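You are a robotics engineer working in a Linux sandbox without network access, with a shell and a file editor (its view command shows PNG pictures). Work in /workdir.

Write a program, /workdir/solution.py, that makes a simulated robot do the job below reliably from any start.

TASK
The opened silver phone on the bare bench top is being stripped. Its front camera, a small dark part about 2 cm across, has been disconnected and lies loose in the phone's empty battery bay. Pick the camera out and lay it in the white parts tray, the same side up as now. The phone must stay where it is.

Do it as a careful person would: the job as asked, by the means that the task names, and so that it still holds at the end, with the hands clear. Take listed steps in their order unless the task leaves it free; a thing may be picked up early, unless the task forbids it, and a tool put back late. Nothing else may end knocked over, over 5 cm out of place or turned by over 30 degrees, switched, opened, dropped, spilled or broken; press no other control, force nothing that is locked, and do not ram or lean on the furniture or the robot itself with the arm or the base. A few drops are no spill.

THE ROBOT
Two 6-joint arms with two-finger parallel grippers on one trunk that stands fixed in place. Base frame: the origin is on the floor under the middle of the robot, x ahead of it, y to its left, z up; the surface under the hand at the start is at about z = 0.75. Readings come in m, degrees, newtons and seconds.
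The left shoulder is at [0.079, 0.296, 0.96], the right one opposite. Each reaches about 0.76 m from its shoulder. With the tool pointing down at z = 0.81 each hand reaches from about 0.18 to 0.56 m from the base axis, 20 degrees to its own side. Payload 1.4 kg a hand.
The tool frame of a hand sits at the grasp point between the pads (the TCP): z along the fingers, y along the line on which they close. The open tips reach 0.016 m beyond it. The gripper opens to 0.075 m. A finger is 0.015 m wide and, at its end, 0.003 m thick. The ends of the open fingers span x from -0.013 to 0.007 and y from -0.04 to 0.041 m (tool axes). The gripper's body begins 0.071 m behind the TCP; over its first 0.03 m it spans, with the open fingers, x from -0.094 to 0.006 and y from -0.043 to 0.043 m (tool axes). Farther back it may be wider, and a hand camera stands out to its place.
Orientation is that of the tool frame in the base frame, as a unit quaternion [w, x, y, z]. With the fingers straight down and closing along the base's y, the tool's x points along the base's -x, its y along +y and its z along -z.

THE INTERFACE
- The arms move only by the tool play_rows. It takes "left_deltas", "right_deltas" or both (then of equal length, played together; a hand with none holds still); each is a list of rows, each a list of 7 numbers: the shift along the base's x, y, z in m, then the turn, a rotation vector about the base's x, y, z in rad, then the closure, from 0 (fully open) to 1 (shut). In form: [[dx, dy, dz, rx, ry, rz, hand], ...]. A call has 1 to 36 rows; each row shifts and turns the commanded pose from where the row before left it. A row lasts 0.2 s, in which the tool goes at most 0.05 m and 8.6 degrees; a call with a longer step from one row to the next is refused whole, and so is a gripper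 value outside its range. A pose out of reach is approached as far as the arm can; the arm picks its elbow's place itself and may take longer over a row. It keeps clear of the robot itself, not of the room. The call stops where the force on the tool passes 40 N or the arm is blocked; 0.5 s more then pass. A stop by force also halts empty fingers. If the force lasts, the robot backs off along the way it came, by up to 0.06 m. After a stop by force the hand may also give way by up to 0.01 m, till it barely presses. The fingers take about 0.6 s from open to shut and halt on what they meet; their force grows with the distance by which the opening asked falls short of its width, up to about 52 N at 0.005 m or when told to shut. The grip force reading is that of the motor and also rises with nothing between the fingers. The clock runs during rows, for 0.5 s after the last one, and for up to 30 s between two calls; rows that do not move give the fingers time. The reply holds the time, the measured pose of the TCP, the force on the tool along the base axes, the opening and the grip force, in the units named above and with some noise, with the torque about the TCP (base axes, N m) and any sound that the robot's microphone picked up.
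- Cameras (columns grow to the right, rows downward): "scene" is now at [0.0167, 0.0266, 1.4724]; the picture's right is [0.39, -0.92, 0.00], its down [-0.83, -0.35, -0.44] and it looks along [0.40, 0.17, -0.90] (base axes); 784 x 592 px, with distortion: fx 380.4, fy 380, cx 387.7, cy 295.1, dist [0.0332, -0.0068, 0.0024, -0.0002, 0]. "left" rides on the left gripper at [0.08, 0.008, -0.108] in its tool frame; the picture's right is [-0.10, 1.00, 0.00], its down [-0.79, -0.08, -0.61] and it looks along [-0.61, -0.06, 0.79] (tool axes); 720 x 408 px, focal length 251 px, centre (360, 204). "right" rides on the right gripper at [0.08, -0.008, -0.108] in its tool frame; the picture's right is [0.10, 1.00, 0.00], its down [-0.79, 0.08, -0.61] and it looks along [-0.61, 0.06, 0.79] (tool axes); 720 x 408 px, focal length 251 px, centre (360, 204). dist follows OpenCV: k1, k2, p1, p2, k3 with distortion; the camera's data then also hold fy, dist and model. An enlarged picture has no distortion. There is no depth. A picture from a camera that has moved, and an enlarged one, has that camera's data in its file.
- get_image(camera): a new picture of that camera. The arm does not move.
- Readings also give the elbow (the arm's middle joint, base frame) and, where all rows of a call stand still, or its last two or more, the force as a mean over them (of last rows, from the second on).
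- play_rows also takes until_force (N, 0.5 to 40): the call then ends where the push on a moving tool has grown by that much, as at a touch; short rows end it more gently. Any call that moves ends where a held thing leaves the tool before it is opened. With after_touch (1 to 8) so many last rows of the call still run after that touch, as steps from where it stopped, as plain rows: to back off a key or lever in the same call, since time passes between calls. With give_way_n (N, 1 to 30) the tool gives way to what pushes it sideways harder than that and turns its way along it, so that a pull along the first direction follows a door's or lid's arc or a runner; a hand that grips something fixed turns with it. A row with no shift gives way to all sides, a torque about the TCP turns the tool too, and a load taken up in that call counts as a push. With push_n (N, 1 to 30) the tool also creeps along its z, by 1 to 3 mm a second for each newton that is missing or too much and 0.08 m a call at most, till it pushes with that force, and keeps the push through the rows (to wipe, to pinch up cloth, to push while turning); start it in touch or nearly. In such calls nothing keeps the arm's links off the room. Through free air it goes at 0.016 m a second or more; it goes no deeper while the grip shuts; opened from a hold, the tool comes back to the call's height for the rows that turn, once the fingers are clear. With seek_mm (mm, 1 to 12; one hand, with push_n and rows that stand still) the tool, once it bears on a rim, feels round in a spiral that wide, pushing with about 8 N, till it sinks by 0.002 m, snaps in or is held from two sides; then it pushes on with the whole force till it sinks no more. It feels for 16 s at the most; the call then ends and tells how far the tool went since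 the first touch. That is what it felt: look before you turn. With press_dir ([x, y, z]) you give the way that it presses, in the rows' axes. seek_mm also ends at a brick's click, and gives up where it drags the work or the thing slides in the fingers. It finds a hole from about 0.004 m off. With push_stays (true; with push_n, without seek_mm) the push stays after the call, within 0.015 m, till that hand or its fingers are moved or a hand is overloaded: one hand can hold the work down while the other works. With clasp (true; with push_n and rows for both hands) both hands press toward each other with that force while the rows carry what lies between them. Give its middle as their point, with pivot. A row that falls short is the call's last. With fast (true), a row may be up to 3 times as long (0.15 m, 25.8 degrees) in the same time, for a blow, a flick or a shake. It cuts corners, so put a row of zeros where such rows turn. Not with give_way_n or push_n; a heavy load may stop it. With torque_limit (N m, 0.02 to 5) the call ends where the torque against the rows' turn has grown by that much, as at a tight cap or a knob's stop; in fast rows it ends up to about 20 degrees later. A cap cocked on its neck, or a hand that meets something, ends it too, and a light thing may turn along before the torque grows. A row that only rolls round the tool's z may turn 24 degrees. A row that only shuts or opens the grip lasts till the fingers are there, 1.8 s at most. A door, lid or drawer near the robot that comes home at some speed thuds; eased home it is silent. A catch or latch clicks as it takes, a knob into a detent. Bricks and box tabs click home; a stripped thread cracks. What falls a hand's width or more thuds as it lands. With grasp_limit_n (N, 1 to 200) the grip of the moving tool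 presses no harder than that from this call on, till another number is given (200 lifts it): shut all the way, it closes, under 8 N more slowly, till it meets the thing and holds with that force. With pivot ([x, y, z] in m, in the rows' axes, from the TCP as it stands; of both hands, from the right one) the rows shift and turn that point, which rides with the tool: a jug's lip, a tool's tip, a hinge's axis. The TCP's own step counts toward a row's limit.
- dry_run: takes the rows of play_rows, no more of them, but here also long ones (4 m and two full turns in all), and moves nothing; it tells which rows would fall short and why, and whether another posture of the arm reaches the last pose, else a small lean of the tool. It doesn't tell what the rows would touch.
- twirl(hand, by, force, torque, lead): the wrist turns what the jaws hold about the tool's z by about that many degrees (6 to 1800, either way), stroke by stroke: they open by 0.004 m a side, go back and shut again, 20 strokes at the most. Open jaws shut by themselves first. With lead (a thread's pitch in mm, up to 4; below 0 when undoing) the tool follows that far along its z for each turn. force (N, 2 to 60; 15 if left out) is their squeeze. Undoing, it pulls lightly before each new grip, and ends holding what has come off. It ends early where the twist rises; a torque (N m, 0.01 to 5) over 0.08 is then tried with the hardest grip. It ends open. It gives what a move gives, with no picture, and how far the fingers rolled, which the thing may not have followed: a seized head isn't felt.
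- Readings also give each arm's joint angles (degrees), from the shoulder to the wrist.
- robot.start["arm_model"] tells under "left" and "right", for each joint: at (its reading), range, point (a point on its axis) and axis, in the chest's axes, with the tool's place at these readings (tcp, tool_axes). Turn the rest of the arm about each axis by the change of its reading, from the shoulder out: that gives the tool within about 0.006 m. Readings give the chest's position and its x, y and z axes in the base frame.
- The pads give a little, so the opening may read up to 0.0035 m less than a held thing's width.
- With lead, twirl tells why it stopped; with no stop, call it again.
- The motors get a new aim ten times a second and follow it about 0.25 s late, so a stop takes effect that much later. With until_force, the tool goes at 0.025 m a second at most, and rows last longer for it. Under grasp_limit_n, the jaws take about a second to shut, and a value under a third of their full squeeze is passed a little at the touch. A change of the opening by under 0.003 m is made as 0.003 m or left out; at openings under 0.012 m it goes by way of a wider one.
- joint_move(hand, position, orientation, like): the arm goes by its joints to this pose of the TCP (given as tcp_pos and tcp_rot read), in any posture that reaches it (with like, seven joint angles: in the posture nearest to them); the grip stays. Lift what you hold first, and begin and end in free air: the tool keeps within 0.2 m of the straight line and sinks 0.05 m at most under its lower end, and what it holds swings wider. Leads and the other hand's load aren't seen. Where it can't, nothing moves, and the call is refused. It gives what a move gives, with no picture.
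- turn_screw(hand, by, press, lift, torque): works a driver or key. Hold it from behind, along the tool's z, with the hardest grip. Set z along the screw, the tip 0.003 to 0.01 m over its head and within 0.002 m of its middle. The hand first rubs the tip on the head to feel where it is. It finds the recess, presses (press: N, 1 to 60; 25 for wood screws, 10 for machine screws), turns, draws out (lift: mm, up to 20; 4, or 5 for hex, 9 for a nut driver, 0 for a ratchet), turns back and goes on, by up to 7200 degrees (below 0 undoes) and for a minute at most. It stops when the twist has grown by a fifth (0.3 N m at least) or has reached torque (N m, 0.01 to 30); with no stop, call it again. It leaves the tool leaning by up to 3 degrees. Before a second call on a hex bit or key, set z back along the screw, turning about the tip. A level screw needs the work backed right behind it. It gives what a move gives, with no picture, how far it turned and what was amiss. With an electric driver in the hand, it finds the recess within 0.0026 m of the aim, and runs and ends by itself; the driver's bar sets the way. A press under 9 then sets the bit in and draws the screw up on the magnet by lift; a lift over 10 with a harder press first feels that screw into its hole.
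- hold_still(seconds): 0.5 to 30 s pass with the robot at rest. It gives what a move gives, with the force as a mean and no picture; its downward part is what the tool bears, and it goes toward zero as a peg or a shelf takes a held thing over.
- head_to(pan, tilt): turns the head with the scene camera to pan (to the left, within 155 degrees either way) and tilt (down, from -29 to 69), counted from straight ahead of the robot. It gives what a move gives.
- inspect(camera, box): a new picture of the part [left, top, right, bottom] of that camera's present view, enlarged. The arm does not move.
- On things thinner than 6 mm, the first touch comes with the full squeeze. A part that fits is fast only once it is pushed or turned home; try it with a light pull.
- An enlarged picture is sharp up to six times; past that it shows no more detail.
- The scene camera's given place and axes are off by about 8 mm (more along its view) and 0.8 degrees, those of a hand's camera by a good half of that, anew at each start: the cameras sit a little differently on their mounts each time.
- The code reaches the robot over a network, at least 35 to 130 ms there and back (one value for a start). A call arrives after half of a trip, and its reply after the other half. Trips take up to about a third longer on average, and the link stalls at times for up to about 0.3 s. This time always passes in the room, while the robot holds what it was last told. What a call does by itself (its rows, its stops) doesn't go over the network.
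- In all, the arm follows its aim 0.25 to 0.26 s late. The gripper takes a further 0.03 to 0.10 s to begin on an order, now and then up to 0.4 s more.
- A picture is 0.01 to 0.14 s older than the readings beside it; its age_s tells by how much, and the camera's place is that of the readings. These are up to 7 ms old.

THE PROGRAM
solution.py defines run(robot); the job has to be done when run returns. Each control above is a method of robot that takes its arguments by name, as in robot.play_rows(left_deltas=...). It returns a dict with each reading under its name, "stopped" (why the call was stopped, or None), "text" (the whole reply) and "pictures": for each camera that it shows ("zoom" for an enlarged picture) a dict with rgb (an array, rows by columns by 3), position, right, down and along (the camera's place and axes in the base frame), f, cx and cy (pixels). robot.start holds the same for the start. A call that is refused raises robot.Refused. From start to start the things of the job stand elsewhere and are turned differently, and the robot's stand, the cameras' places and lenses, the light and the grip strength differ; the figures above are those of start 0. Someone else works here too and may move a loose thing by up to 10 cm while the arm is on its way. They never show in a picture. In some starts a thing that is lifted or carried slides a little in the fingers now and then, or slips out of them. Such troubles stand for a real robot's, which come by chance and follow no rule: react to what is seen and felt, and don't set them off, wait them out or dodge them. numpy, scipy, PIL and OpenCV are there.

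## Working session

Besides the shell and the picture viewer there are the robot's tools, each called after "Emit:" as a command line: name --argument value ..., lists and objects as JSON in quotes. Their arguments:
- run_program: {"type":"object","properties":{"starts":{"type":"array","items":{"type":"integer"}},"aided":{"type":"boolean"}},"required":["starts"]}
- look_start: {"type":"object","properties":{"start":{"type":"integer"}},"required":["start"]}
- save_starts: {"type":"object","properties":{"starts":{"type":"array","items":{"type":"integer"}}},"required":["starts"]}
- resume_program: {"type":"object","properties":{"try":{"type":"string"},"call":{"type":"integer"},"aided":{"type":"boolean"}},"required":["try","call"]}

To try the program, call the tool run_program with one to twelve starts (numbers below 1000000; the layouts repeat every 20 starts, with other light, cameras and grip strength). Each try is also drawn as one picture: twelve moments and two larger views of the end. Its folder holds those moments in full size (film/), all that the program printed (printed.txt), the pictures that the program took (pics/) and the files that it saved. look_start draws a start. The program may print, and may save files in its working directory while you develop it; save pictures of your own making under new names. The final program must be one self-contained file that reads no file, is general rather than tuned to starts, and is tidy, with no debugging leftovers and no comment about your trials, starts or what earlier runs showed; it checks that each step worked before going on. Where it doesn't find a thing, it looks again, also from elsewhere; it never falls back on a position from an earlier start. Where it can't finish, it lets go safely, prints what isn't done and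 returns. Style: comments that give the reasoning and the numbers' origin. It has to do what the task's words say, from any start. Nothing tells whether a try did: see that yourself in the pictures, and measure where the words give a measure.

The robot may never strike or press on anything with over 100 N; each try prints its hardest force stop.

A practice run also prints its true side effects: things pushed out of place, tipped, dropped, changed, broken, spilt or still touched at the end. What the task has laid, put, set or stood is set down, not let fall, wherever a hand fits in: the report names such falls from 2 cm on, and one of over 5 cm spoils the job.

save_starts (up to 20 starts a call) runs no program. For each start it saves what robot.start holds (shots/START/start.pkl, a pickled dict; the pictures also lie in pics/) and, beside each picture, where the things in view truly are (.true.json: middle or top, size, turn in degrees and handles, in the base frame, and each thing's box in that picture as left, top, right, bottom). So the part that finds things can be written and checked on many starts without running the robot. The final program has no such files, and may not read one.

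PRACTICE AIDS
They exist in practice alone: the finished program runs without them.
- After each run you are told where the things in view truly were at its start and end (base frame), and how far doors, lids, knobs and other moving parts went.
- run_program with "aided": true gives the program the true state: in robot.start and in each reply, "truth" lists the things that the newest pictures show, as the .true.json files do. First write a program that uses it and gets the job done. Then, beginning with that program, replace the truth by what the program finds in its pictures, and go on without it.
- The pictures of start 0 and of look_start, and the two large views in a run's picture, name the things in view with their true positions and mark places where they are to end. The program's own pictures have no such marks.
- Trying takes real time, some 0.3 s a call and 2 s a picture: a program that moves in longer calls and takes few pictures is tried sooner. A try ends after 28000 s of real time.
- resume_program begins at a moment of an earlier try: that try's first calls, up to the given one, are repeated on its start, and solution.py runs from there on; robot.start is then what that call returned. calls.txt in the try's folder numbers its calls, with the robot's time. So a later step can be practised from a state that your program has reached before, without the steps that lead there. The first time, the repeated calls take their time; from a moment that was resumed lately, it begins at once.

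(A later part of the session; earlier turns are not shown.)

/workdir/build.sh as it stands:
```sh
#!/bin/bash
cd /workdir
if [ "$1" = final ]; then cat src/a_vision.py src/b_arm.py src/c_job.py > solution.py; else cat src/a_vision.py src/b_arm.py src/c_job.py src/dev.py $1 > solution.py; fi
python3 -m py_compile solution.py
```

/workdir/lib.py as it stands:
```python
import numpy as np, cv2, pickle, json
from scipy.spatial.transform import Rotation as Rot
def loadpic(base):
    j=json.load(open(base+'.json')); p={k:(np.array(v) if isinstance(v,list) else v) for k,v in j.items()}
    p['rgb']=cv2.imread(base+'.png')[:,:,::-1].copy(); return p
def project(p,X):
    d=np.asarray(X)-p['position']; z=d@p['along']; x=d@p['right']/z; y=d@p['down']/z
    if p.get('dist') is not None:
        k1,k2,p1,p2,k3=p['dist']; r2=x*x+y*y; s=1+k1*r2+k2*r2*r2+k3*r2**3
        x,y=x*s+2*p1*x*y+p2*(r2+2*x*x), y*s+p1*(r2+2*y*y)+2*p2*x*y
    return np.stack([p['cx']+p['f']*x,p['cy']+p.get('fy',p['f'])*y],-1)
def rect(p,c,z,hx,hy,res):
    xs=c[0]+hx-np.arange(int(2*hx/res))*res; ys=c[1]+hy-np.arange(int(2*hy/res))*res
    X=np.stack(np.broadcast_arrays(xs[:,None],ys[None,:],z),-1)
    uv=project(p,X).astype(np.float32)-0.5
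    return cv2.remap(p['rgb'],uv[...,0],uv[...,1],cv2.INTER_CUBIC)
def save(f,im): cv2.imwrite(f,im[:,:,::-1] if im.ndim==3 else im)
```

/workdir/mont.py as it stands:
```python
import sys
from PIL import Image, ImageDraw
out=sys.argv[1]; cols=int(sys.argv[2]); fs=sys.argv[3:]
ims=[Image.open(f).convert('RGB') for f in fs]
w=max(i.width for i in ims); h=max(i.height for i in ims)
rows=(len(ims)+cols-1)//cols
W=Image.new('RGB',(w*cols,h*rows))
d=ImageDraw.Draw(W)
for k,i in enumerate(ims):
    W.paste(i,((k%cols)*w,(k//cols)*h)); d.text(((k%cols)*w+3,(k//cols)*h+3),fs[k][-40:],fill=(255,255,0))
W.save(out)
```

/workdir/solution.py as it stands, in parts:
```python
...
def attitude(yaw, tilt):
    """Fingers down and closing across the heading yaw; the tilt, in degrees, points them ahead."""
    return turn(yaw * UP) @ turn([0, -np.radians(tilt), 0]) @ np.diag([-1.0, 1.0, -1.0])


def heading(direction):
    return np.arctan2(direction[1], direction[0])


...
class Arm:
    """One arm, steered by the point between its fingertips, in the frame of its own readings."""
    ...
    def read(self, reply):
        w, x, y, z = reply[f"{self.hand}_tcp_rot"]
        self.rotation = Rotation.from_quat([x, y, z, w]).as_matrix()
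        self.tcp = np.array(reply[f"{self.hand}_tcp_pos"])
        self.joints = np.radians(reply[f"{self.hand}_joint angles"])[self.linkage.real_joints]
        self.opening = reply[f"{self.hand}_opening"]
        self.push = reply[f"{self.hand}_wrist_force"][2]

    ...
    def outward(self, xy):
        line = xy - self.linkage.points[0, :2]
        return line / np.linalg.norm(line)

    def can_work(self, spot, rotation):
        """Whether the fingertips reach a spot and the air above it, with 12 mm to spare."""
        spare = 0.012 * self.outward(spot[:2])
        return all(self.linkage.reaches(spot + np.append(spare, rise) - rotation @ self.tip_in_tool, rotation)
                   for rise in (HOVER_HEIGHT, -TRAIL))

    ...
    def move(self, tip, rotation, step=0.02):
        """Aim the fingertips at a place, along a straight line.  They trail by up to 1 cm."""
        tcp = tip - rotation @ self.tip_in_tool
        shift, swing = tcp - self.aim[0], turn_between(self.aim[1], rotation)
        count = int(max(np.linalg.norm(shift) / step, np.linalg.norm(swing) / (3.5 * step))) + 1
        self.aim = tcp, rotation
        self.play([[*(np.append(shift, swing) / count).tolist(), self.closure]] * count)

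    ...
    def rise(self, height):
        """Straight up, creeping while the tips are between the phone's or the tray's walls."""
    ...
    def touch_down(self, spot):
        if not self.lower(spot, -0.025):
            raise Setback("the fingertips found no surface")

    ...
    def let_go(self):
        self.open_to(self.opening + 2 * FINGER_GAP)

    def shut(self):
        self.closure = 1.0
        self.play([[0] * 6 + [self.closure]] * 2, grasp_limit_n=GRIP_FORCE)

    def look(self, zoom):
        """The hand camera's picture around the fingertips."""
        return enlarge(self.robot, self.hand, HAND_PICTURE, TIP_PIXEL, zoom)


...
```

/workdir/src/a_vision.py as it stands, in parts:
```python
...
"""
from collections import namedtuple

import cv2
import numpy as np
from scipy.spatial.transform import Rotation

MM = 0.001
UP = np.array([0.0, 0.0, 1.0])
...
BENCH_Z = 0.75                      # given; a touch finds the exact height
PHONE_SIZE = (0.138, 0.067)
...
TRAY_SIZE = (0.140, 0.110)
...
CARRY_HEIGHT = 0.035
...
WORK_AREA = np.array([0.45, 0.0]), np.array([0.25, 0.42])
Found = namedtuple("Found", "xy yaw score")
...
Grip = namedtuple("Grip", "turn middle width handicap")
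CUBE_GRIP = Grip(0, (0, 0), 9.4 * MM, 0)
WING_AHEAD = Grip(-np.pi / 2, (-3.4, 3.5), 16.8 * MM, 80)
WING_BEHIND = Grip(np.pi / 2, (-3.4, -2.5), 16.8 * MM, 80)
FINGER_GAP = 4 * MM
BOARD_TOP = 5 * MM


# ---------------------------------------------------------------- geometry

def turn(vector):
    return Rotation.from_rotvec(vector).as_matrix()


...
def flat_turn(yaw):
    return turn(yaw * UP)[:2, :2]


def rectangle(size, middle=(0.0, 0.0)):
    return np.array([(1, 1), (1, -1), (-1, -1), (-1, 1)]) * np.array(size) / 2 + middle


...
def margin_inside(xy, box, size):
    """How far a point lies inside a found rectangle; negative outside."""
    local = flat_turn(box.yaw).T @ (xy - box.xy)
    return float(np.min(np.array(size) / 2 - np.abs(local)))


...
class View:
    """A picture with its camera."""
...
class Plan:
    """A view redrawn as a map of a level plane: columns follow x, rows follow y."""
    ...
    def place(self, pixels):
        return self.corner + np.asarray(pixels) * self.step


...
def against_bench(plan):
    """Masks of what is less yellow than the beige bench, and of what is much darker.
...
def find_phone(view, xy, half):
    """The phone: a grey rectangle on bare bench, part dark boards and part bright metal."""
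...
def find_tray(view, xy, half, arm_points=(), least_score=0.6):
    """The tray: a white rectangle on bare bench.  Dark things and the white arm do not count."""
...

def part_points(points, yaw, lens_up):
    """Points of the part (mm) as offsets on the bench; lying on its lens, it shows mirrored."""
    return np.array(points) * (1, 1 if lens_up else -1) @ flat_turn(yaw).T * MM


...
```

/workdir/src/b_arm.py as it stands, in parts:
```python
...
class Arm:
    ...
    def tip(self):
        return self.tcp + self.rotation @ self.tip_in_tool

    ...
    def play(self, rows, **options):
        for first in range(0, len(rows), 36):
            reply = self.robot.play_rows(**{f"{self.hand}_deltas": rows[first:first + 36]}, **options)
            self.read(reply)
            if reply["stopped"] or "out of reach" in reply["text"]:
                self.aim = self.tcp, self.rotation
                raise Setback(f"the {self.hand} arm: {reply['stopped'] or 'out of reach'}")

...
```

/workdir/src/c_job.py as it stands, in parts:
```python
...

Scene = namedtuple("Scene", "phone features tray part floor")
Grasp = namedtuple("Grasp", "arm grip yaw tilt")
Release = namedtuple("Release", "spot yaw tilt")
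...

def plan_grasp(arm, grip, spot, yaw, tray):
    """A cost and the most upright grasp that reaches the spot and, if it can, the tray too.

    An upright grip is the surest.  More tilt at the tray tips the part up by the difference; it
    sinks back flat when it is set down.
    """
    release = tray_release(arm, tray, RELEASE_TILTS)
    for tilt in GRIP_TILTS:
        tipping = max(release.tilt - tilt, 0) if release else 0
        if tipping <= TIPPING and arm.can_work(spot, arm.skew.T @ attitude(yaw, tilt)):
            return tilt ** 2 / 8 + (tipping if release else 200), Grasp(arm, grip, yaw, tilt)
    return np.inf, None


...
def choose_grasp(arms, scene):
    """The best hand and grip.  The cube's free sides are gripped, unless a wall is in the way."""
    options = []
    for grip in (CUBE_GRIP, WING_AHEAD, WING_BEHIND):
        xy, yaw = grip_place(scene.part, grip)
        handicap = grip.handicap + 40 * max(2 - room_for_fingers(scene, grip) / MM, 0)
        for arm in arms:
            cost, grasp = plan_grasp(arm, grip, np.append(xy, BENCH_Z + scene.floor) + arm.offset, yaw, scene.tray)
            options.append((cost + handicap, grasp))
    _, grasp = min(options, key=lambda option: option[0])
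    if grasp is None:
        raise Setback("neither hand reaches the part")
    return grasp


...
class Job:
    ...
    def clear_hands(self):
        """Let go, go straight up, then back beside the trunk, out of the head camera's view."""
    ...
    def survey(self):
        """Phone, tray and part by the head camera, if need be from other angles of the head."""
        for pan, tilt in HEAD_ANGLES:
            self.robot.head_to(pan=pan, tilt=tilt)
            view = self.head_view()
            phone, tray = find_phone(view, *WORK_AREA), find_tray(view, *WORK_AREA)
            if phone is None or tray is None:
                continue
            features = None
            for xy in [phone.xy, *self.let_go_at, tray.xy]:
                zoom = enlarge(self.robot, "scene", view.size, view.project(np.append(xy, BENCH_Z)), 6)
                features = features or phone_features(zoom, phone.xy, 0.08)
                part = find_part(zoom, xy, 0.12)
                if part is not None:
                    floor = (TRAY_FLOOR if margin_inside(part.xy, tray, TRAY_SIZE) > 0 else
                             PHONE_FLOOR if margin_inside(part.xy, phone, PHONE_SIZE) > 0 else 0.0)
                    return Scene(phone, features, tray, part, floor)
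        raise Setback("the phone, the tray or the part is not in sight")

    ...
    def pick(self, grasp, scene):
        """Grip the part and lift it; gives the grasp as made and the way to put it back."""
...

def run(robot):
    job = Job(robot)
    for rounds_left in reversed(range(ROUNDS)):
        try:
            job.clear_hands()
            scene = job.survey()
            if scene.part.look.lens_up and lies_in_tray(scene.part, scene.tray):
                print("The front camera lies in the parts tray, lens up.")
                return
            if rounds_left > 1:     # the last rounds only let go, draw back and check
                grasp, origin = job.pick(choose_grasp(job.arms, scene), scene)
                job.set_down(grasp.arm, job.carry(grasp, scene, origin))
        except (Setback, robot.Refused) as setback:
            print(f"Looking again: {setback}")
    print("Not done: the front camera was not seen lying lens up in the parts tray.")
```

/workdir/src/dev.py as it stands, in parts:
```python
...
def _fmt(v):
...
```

View /tmp/m.png

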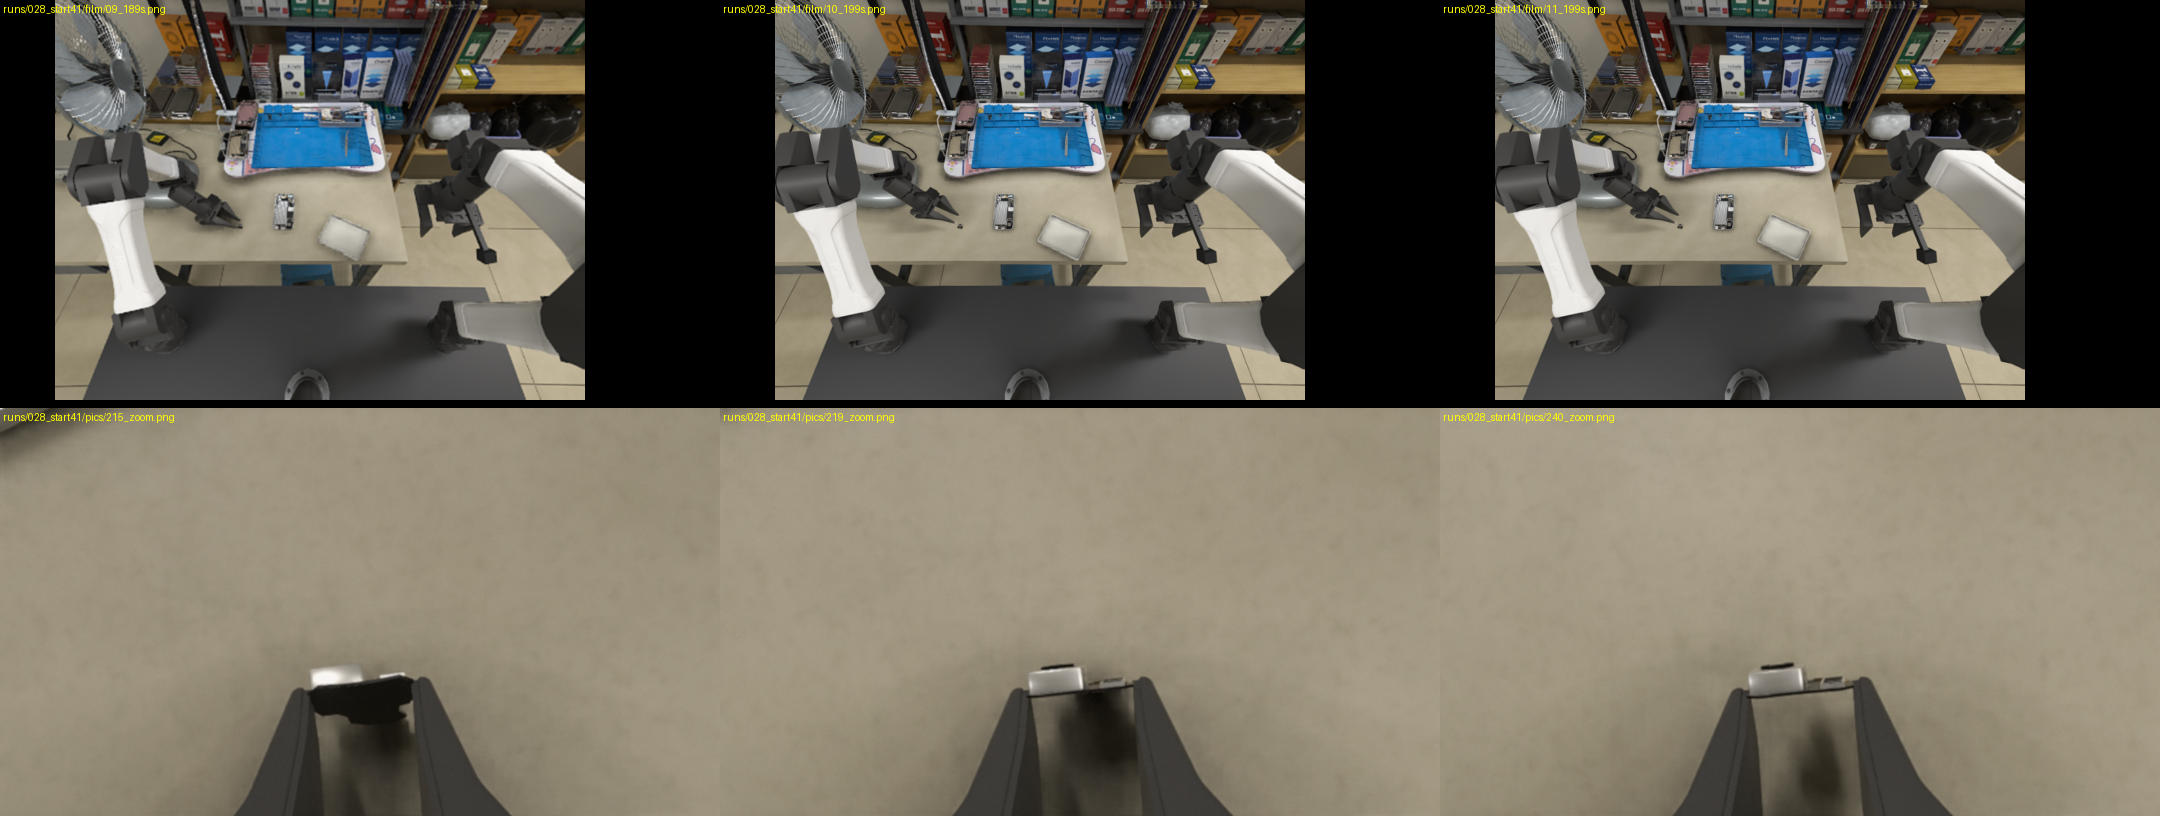

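```bash
cd /workdir && python3 - <<'E'
p='src/a_vision.py'; s=open(p).read()
s=s.replace('''FINGER_GAP = 4 * MM
''','''FINGER_GAP = 4 * MM
STEEP_TILT = 42
BACK_TILT = -27
LOOSE_GRIP = 2
PIVOT_PUSH = 8
''')
open(p,'w').write(s)

p='src/c_job.py'; s=open(p).read()
s=s.replace('''def plan_grasp(''','''def turning_place(arm, phone, tray):
    """A bare spot beside the phone, and a heading, with room and reach for turning the part over."""
    for swing in np.radians([0, 20, -20, 40, -40, 60, -60, 80, -80]):
        for xy in phone.xy + rectangle((0.16, 0.24)) @ flat_turn(phone.yaw).T:
            spot, yaw = np.append(xy, BENCH_Z) + arm.offset, heading(arm.outward(xy)) + swing
            # Tilted far, the hand comes near the bench 0.14 m behind or ahead of its tips.
            track = xy + np.outer(np.linspace(-0.14, 0.17, 16), flat_turn(yaw)[:, 0])
            if (all(margin_inside(point, box, size) < -0.055 for point in track
                    for box, size in ((phone, PHONE_SIZE), (tray, TRAY_SIZE)))
                    and arm.can_work(spot, attitude(yaw, STEEP_TILT))
                    and arm.can_work(spot + 0.03 * turn(yaw * UP)[:, 0], attitude(yaw, BACK_TILT))):
                return Release(spot, yaw, STEEP_TILT)
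    return None


def plan_grasp(''')
s=s.replace('''

def run(robot):''','''
    def turn_over(self, arm, place):
        arm.move(place.spot + CARRY_HEIGHT * UP, attitude(place.yaw, STEEP_TILT))
        arm.touch_down(place.spot)
        arm.let_go()
        arm.shut()
        spot = arm.tip
        arm.rise(CARRY_HEIGHT)
        arm.move(spot + CARRY_HEIGHT * UP, attitude(place.yaw, BACK_TILT))
        arm.touch_down(spot)
        arm.drag(turn(place.yaw * UP)[:, 0])
        arm.let_go()
        arm.rise(CARRY_HEIGHT)


def run(robot):''')
open(p,'w').write(s)
E
./build.sh final; python3 - <<'E'
import pickle,json,numpy as np
import solution as S
for k in range(20):
    st=pickle.load(open(f'/workdir/shots/{k}/start.pkl','rb'))
    T={t['name']:t for t in json.load(open(f'/workdir/shots/{k}/pics/000_scene.true.json'))['things'][::-1]}
    ph=S.Found(np.array(T['opened phone']['centre'][:2]),0,1); tr=S.Found(np.array(T['parts tray']['centre'][:2]),np.radians(T['parts tray']['yaw']+90),1)
    out=[]
    for h in ('left','right'):
        r=S.turning_place(S.Arm(type('R',(),{'start':st}),h),ph,tr)
        out.append(None if r is None else (np.round((r.spot[:2]-ph.xy)*1e3).tolist(),round(np.degrees(r.yaw))))
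    print(k,ph.xy,out,end=' | ' if k%2==0 else '\n')
E
```

```text
0 [0.48 0.14] [None, None] | 1 [0.43 0.09] [([-80.0, 120.0], 23), None]
2 [0.48 0.09] [None, None] | 3 [0.53 0.09] [None, None]
4 [0.43 0.09] [([-80.0, 120.0], 23), None] | 5 [0.48 0.09] [None, None]
6 [0.48 0.04] [None, None] | 7 [0.48 0.14] [None, None]
8 [0.43 0.14] [([-80.0, 120.0], 32), None] | 9 [0.43 0.09] [([-80.0, 120.0], 23), None]
10 [0.43 0.04] [([-80.0, 120.0], 34), None] | 11 [0.48 0.14] [None, None]
12 [0.48 0.14] [None, None] | 13 [0.43 0.09] [([-80.0, 120.0], 23), None]
14 [0.48 0.09] [None, None] | 15 [0.48 0.14] [None, None]
16 [0.43 0.14] [([-80.0, 120.0], 32), None] | 17 [0.43 0.04] [([-80.0, 120.0], 34), None]
18 [0.48 0.14] [None, None] | 19 [0.43 0.14] [([-80.0, 120.0], 32), None]
```

```bash
cd /workdir && cat > t9.py <<'E'
import numpy as np, cv2, glob
from lib import loadpic
exec(open('src/a_vision.py').read())
rows=[]
for d in ['020_start41','018_start66','018_start63','018_start39','017_start37','016_start40']:
    v=View(loadpic(sorted(glob.glob(f'runs/{d}/pics/*scene.png'))[1][:-4]))
    plan=Plan(v,WORK_AREA[0],BENCH_Z,WORK_AREA[1]+0.05,2*MM)
    g,k=against_bench(plan)
    m=plan.rgb.copy(); m[g]=(0,0,255); m[k]=(255,0,0)
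    rows.append(np.vstack([np.rot90(plan.rgb[::-1],1)[:, ::1],np.rot90(m[::-1],1)]))
cv2.imwrite('/tmp/m.png',np.vstack([np.hstack(rows[:3]),np.hstack(rows[3:])])[:,:,::-1])
E
python3 t9.py; python3 -c "
import json
for t in json.load(open('/workdir/shots/1/pics/000_scene.true.json'))['things']:
    if 'fan' in t['name'] or 'lap' in t['name']: print(t)"
```

```text
{'name': 'table fan', 'centre': [0.551, 0.524, 0.935], 'size': [0.235, 0.232, 0.366], 'yaw': -90.0, 'tilt': 1, 'foot_top_z': [0.75, 1.12], 'box': [106, 149, 230, 263]}
{'name': 'fan rotor', 'centre': [0.547, 0.46, 1.156], 'moves': 'turns', 'axis': [0.0, -1.0, 0.0], 'pivot': [0.547, 0.524, 1.157], 'now': -0.2, 'shut_open': [0.0, 360.0], 'box': [-11, -3, 138, 159]}
```

View /tmp/m.png

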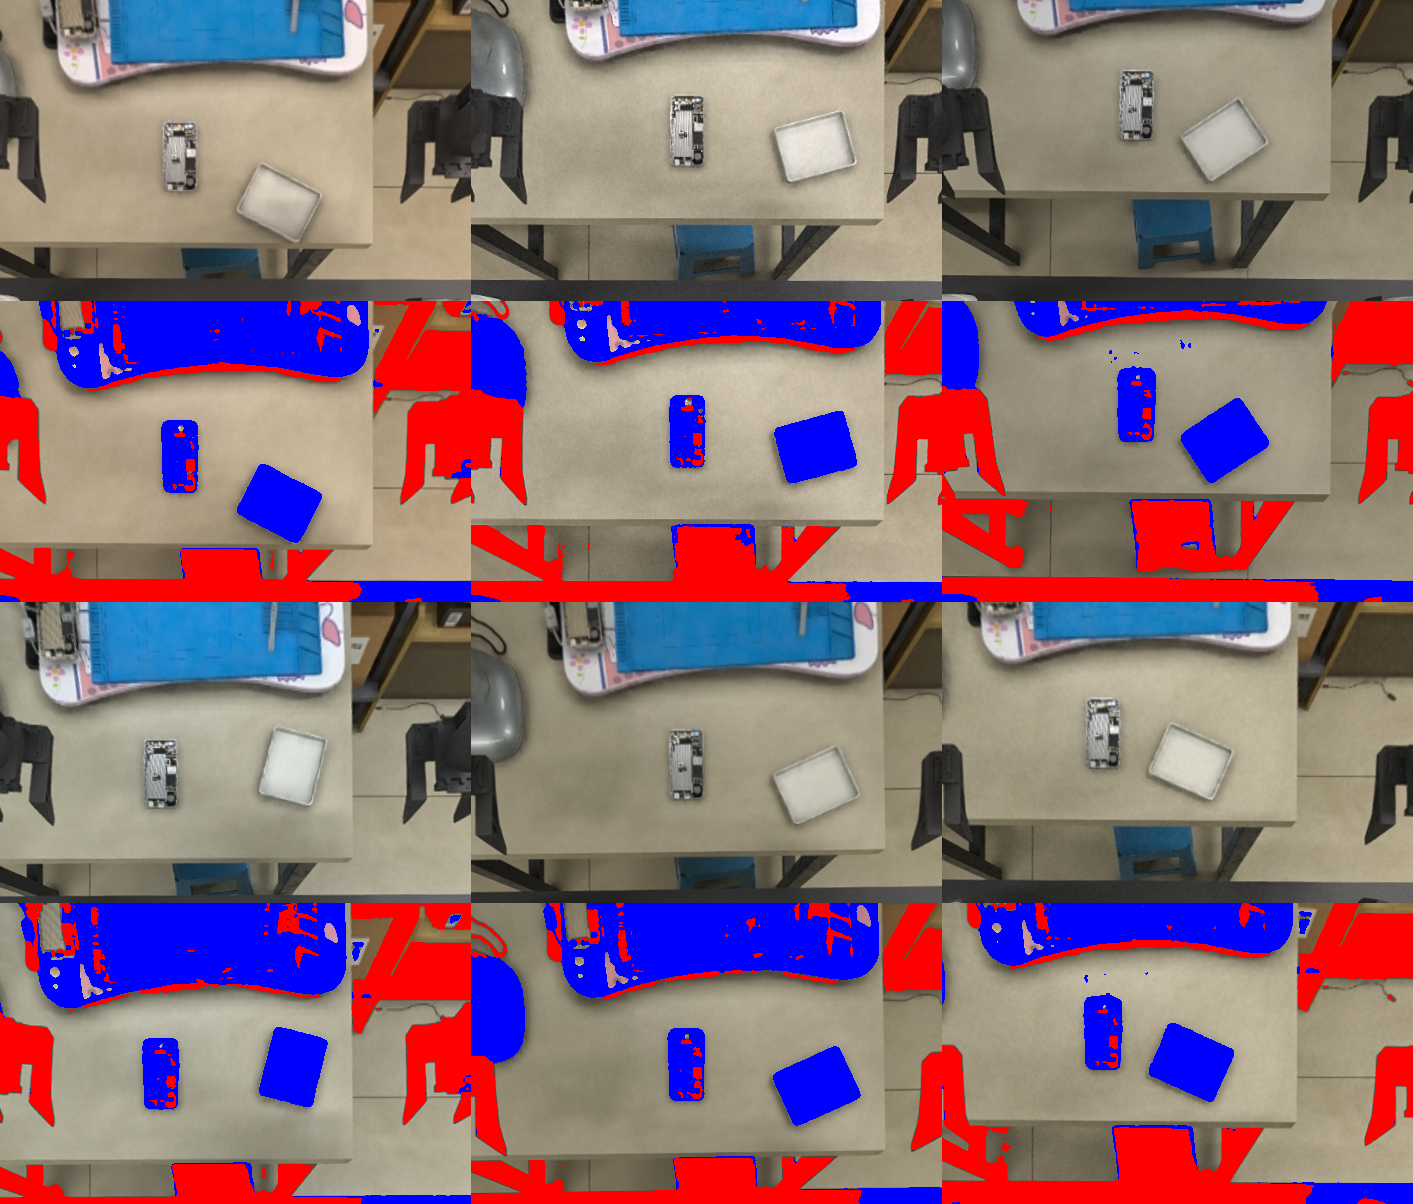

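```bash
cd /workdir && for d in runs/01[2-8]_*; do awk -v d=$d '/== approach/{g=$3" "$4" "$5} /== pick/{p=1} p&&/move/{m=$0} p&&/get_image scene/{print d, g, $5,$6,$7, substr(m,14,50); p=0}' $d/dev.txt; done | cut -c6-150
```

```text
013_start23  [456.0, -88.0, 796.0]  [460.5, -80.7, 788.5] lead [-1.1, 2.3, 4.4] open 
013_start26  [447.0, -217.0, 787.0]  [452.0, -212.9, 784.0] lead [-1.3, -1.5, -4.9] op
013_start28  [379.0, -103.0, 787.0]  [377.3, -112.2, 796.8] lead [2.9, 1.0, 3.4] open 
013_start34  [365.0, -145.0, 788.0]  [363.6, -152.6, 796.3] lead [2.8, -0.6, 3.2] open
014_start26 (Grasp(right -2 27), [447.0, -216.0, 787.0]  [453.1, -210.8, 783.1] lead [-2.1, 0.5, -6.1] ope
014_start46 (Grasp(left 2 6), [471.0, -53.0, 786.0]  [472.0, -62.8, 787.7] lead [1.2, -0.3, 3.7] open 
014_start46 (Grasp(right 354 6), [468.0, -93.0, 752.0]  [204.2, -340.3, 930.3] lead [4.2, -0.3, 0.3] open
014_start46 (Grasp(right 0 6), [449.0, -212.0, 785.0]  [449.9, -209.0, 793.9] lead [-1.6, -0.1, -5.1] op
018_start39 (Grasp(left 0 6), [445.0, -118.0, 788.0]  [441.5, -127.8, 801.6] lead [-0.1, -1.1, 5.6] ope
018_start46 (Grasp(left 2 12), [448.0, -122.0, 752.0]  [257.6, 308.7, 927.2] lead [-2.4, -1.3, -2.8] ope
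018_start46 (Grasp(right 300 6), [454.0, -209.0, 785.0]  [457.5, -206.4, 794.2] lead [-0.5, -2.4, -4.5] op
018_start63 (Grasp(left 0 15), [435.0, -77.0, 756.0]  [260.6, 308.7, 927.8] lead [0.6, -1.3, -2.2] open
018_start66 (Grasp(left 0 12), [450.0, -191.0, 780.0]  [451.1, -209.4, 795.2] lead [1.1, 3.9, 2.5] open 
```

```bash
cd /workdir && python3 - <<'E'
p='src/a_vision.py'; s=open(p).read()
s=s.replace('''def part_points(''','''def find_clutter(view):
    """Points of all that is not bare bench and is bigger than the part."""
    plan = Plan(view, WORK_AREA[0], BENCH_Z, WORK_AREA[1] + 0.05, 4 * MM)
    grey, dark = against_bench(plan)
    clutter = cv2.morphologyEx((grey | dark | ~plan.seen).astype(np.uint8), cv2.MORPH_OPEN, np.ones((7, 7)))
    return KDTree(plan.place(np.argwhere(clutter)[:, ::-1]))


def part_points(''')
s=s.replace("from scipy.spatial.transform import Rotation","from scipy.spatial import KDTree\nfrom scipy.spatial.transform import Rotation")
s=s.replace('''FINGER_GAP = 4 * MM
''','''GRIPS = {True: (CUBE_GRIP, WING_AHEAD, WING_BEHIND),
         False: (WING_AHEAD._replace(handicap=0), WING_BEHIND, Grip(0, (-9, -2.9), 17 * MM, 80),
                 Grip(np.pi, (-2, -2.9), 17 * MM, 80))}
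FINGER_GAP = 4 * MM
''')
open(p,'w').write(s)

p='src/c_job.py'; s=open(p).read()
s=s.replace('"phone features tray part floor"','"phone features tray clutter part floor"').replace("Scene(phone, features, tray, part, floor)","Scene(phone, features, tray, find_clutter(view), part, floor)")
a=s.index('def turning_place('); b=s.index('def plan_grasp(')
s=s[:a]+'''def turning_place(arm, scene):
    """The spot beside the phone and the heading with most room for turning the part over, or None."""
    options = []
    for local in product((-0.08, -0.04, 0, 0.04, 0.08), (-0.12, 0.12, -0.16, 0.16)):
        xy = scene.phone.xy + flat_turn(scene.phone.yaw) @ local
        for yaw in heading(arm.outward(xy)) + np.radians(np.arange(-90, 91, 15)):
            along, radius = np.transpose(TURNING_ROOM)
            room = scene.clutter.query(xy + np.outer(along, flat_turn(yaw)[:, 0]))[0] - radius
            options.append((room.min(), Release(np.append(xy, BENCH_Z) + arm.offset, yaw, STEEP_TILT)))
    for room, place in sorted(options, key=lambda option: -option[0]):
        if (room > 0 and arm.can_work(place.spot, attitude(place.yaw, STEEP_TILT))
                and arm.can_work(place.spot + DRAG * turn(place.yaw * UP)[:, 0], attitude(place.yaw, BACK_TILT))):
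            return place
    return None


'''+s[b:]
s=s.replace("for grip in (CUBE_GRIP, WING_AHEAD, WING_BEHIND):","for grip in GRIPS[scene.part.look.lens_up]:")
open(p,'w').write(s)
p='src/a_vision.py'; s=open(p).read()
s=s.replace("PIVOT_PUSH = 8\n","PIVOT_PUSH = 8\nDRAG = 0.03\nTURNING_ROOM = ((-0.14, 0.025), (-0.07, 0.02), (0, 0.04), (0.07, 0.05), (0.12, 0.06), (0.16, 0.06))\n").replace("from collections import namedtuple\n","from collections import namedtuple\nfrom itertools import product\n")
open(p,'w').write(s)
E
./build.sh final; cat > t10.py <<'E'
import pickle,json,numpy as np,glob,time
import solution as S
from lib import loadpic
for d in ['020_start41','018_start66','018_start63','018_start39','017_start37','016_start40','020_start42','013_start34','013_start28']:
    v=S.View(loadpic(sorted(glob.glob(f'runs/{d}/pics/*scene.png'))[1][:-4]))
    k=int(d[9:])%20
    st=pickle.load(open(f'/workdir/shots/{k}/start.pkl','rb'))
    ph,tr=S.find_phone(v,*S.WORK_AREA),S.find_tray(v,*S.WORK_AREA)
    sc=S.Scene(ph,None,tr,S.find_clutter(v),None,0)
    out=[];t=time.time()
    for h in ('left','right'):
        r=S.turning_place(S.Arm(type('R',(),{'start':st}),h),sc)
        out.append(None if r is None else (np.round((r.spot[:2]-ph.xy)*1e3).tolist(),round(np.degrees(r.yaw))))
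    print(d,ph.xy.round(2),out,round(time.time()-t,1))
E
python3 t10.py
```

```text
020_start41 [0.44 0.11] [([-80.0, 120.0], 32), None] 0.1
018_start66 [0.49 0.04] [([-40.0, 120.0], 55), None] 0.2
018_start63 [0.54 0.08] [None, None] 0.1
018_start39 [0.41 0.15] [([-80.0, 120.0], -7), None] 0.0
017_start37 [0.43 0.04] [([-80.0, 160.0], 26), None] 0.2
016_start40 [0.49 0.15] [([-80.0, 120.0], 54), None] 0.2
020_start42 [0.49 0.08] [None, None] 0.2
013_start34 [0.48 0.07] [([-40.0, 120.0], 59), ([-40.0, -120.0], -57)] 0.1
013_start28 [0.43 0.13] [([-80.0, 120.0], 35), None] 0.1
```

```bash
cd /workdir && sed -i 's/^TURNING_ROOM = .*/TURNING_ROOM = ((0, 0.04), (0.07, 0.05), (0.12, 0.06), (0.16, 0.06))/; s/^STEEP_TILT = 42/STEEP_TILT = 39/' src/a_vision.py && ./build.sh final && python3 t10.py
cat > src/exp5.py <<'E'

def _tilt(robot,arm):
    r=robot.inspect(camera=arm.hand,box=[260,95,460,215])
    t=[t for t in r.get("truth",[]) if t["name"]=="front camera"]
    t=t[0] if t else {}
    return "%s/%.0f(%.1f,%.0fN)"%(t.get("tilt"),t.get("foot_top_z",[0])[0]*1e3-750,arm.tip[2]*1e3-750,arm.push)
def _exp(robot):
    job=Job(robot)
    for steep,back,grip,sink in ((39,-27,2,1.5),(39,-24,2,2),(39,-27,1,2.5),(39,-21,1,2.5),(39,-30,3,1.5)):
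      try:
        job.clear_hands(); scene=job.survey(); arm=job.arms[0]
        if scene.part.look.lens_up: print("lens up"); return
        grasp=choose_grasp([arm],scene); print(_fmt(grasp))
        grasp,origin=job.pick(grasp,scene)
        place=turning_place(arm,scene); ahead=turn(place.yaw*UP)[:,0]; out=heading(arm.outward(place.spot[:2]))
        arm.move(place.spot + CARRY_HEIGHT * UP, attitude(out, grasp.tilt))
        arm.move(place.spot + CARRY_HEIGHT * UP, attitude(place.yaw, steep))
        arm.touch_down(place.spot); arm.let_go(); arm.shut(); spot=arm.tip
        o=[_tilt(robot,arm)]
        arm.rise(CARRY_HEIGHT); arm.move(spot + CARRY_HEIGHT * UP, attitude(place.yaw, back))
        arm.touch_down(spot); o.append(_tilt(robot,arm))
        arm.play([[0]*6+[1]]*2,grasp_limit_n=grip)
        for k in range(8):
            arm.move(arm.aimed_tip+0.005*ahead-sink*MM*UP,arm.aim[1]); o.append(_tilt(robot,arm))
        print(steep,back,grip,sink," ".join(o))
        arm.shut(); arm.rise(CARRY_HEIGHT); arm.move(spot + CARRY_HEIGHT * UP, attitude(place.yaw, 39))
        arm.touch_down(spot); print(_tilt(robot,arm)); arm.let_go(); job.let_go_at=[(arm.tip-arm.offset)[:2]]
      except Setback as e: print(e)
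_run=_exp
E
./build.sh src/exp5.py
```

```text
020_start41 [0.44 0.11] [([-80.0, 120.0], 32), None] 0.1
018_start66 [0.49 0.04] [([-80.0, 120.0], 53), None] 0.3
018_start63 [0.54 0.08] [None, None] 0.1
018_start39 [0.41 0.15] [([-80.0, 160.0], -13), None] 0.1
017_start37 [0.43 0.04] [([-80.0, 120.0], 49), ([40.0, -120.0], -62)] 0.4
016_start40 [0.49 0.15] [([40.0, 120.0], 86), None] 0.3
020_start42 [0.49 0.08] [None, None] 0.2
013_start34 [0.48 0.07] [([-80.0, 120.0], 42), ([0.0, -160.0], -64)] 0.1
013_start28 [0.43 0.13] [([-80.0, 120.0], 35), None] 0.1
```

Emit:
resume_program --try "020_start41" --call 48 --aided true

```text
start 41: the program ran to its end; ended at 656 s after 677 calls; force stops 0; side effects: front camera tipped; picture: runs/029_start41/film.png
truly, at the start (base frame, m): front camera middle [0.426, 0.099, 0.753], turned -90.0 degrees; white parts tray top [0.337, -0.108, 0.753], turned -27.0 degrees; opened phone middle [0.43, 0.09, 0.753], turned -90.0 degrees; speaker module middle [0.38, 0.07, 0.753], turned -90.0 degrees; parts tray middle [0.337, -0.108, 0.757], turned -27.0 degrees; logic board middle [0.439, 0.082, 0.753], turned -90.0 degrees; rear camera middle [0.491, 0.07, 0.753], turned -90.0 degrees; opened phone middle [0.697, 0.28, 0.8], turned -85.0 degrees
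truly, at the end (base frame, m): front camera middle [0.357, 0.211, 0.752], turned 29.0 degrees; white parts tray top [0.337, -0.108, 0.753], turned -27.0 degrees; opened phone middle [0.43, 0.09, 0.753], turned -90.0 degrees; speaker module middle [0.38, 0.07, 0.753], turned -90.0 degrees; logic board middle [0.44, 0.082, 0.753], turned -90.0 degrees; rear camera middle [0.491, 0.07, 0.753], turned -90.0 degrees; parts tray middle [0.337, -0.108, 0.757], turned -27.0 degrees; speaker module middle [0.649, 0.256, 0.8], turned -85.0 degrees; opened phone middle [0.697, 0.28, 0.8], turned -85.0 degrees; logic board middle [0.707, 0.273, 0.799], turned -85.0 degrees; opened phone middle [0.709, 0.278, 0.793], turned -81.0 degrees; mobile phone middle [0.71, 0.274, 0.786], turned -88.0 degrees; table fan middle [0.551, 0.524, 0.935], turned -90.0 degrees; inline switch middle [0.716, 0.351, 0.761], turned -78.0 degrees; ribbed parts tray middle [0.726, 0.338, 0.752], turned -90.0 degrees; fan dial middle [0.516, 0.531, 0.951], turned to 0.0 degrees (shut 0.0, open 120.0)
truly, parts that move: fan dial turns from 0 (shut) to 120 (open) degrees: 0 at the start, 0 to 0 on the way, 0 at the end; fan rotor turns from 0 (shut) to 360 (open) degrees: -0.2 at the start, -0.2 to -0.2 on the way, -0.2 at the end; tilting fan head turns from 0 (shut) to 30 (open) degrees: -0 at the start, -0 to -0 on the way, -0 at the end; tweezer arm turns from 0 (shut) to 3 (open) degrees: 3.2 at the start, 3.2 to 3.2 on the way, 3.2 at the end
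Grasp(left 22 6 g-90)
39 -27 2 1.5 179/0(5.0,0N) 138/-2(13.6,6N) 143/-2(12.4,6N) 143/-2(12.4,7N) 142/-2(12.5,7N) 142/-2(12.5,6N) 141/-2(12.4,8N) 141/-2(12.3,8N) 141/-2(12.6,8N) 141/-2(12.4,9N)
144/-1(5.7,4N)
Grasp(left 36 6 g-90)
39 -24 2 2 178/0(4.8,-0N) 136/-2(14.3,6N) 141/-2(13.1,4N) 144/-2(11.9,7N) 143/-2(11.9,6N) 143/-2(12.0,6N) 142/-2(12.0,7N) 142/-2(11.7,6N) 142/-2(11.8,5N) 141/-2(11.9,7N)
157/0(3.7,7N)
Grasp(left 30 6 g-90)
the part is not where it was
Grasp(left 8 6 g-90)
39 -21 1 2.5 179/0(5.8,-1N) 141/-2(11.1,7N) 141/-2(10.7,8N) 139/-2(11.0,7N) 138/-2(11.0,8N) 137/-2(11.0,7N) 136/-2(11.0,8N) 135/-2(11.1,8N) 133/-2(11.1,10N) 132/-2(11.3,9N)
179/0(3.7,5N)
Grasp(left 32 6 g-90)
39 -30 3 1.5 180/0(3.9,4N) 111/-1(17.4,3N) 110/-1(17.4,3N) 109/-1(17.4,3N) 109/-1(17.2,4N) 108/-1(17.3,5N) 108/-1(17.2,6N) 108/-1(17.0,4N) 107/-1(17.0,4N) 107/-1(16.9,6N)
180/0(3.8,5N)
```

```bash
cd /workdir && python3 - <<'E'
import re
L=open('runs/029_start41/dev.txt').read().split('\n')
for i,l in enumerate(L):
    if l.startswith(('shut','!!')) or (l.startswith('sight_part') and ', 0.0]' in l): print(l[:90])
    elif 'inspect left' in l and L[i-1].startswith('   move') and L[i+1].startswith('shut'): print('   last drag', L[i-1][10:100])
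E
ls runs/029_start41/pics/*zoom.png | wc -l; python3 - <<'E'
import glob,json,subprocess
fs=[f for f in sorted(glob.glob('/workdir/runs/029_start41/pics/*zoom.json')) if abs(json.load(open(f))['f']-251*3.6)<60]
fs=[f[:-5]+'.png' for f in fs]; print(len(fs))
subprocess.run(['python3','/workdir/mont.py','/tmp/m.png','3']+[fs[i] for i in (0,1,9,33,34,42)])
E
```

```text
sight_part tip-spot [-2.3, 1.0, 0.0] yaw 24 offset [-9.5, -23.4, 13.0]
shut tip [374.6, -18.7, 758.8] open 16.2 grip 12.6
shut tip [347.1, 207.0, 755.0] open 16.2 grip 14.0
   last drag tip [358.0, 219.4, 762.4] lead [-28.0, -14.2, 34.4] open 16.6 Fz 9.0 t 182.0
shut tip [358.1, 219.5, 762.5] open 16.3 grip 9.5
sight_part tip-spot [-0.1, 0.6, 0.0] yaw 38 offset [-7.4, -20.7, 6.7]
shut tip [345.2, 210.4, 755.4] open 16.2 grip 13.2
shut tip [350.6, 209.6, 754.8] open 16.2 grip 14.1
   last drag tip [360.2, 218.4, 761.9] lead [-28.7, -15.9, 30.1] open 16.6 Fz 6.9 t 322.3
shut tip [360.5, 218.9, 761.9] open 16.3 grip 9.0
!! sight_part Setback('the part is not where it was')
!! approach Setback('the part is not where it was')
!! pick Setback('the part is not where it was')
sight_part tip-spot [3.4, 0.3, 0.0] yaw 10 offset [-6.9, -24.3, 2.1]
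shut tip [440.8, 253.2, 755.1] open 16.2 grip 13.0
shut tip [351.5, 205.7, 755.8] open 16.2 grip 13.4
   last drag tip [353.9, 207.5, 761.3] lead [-32.8, -24.2, 38.4] open 16.6 Fz 8.8 t 484.3
shut tip [354.1, 207.7, 761.3] open 16.4 grip 9.6
sight_part tip-spot [0.1, -1.0, 0.0] yaw 34 offset [-6.5, -24.2, 5.5]
shut tip [351.7, 207.8, 755.4] open 16.2 grip 13.6
shut tip [351.3, 205.4, 753.9] open 16.2 grip 14.1
   last drag tip [371.8, 219.2, 766.9] lead [-13.8, -9.5, 19.9] open 16.6 Fz 6.3 t 623.7
shut tip [372.3, 219.2, 767.0] open 16.3 grip 9.6
71
44
```

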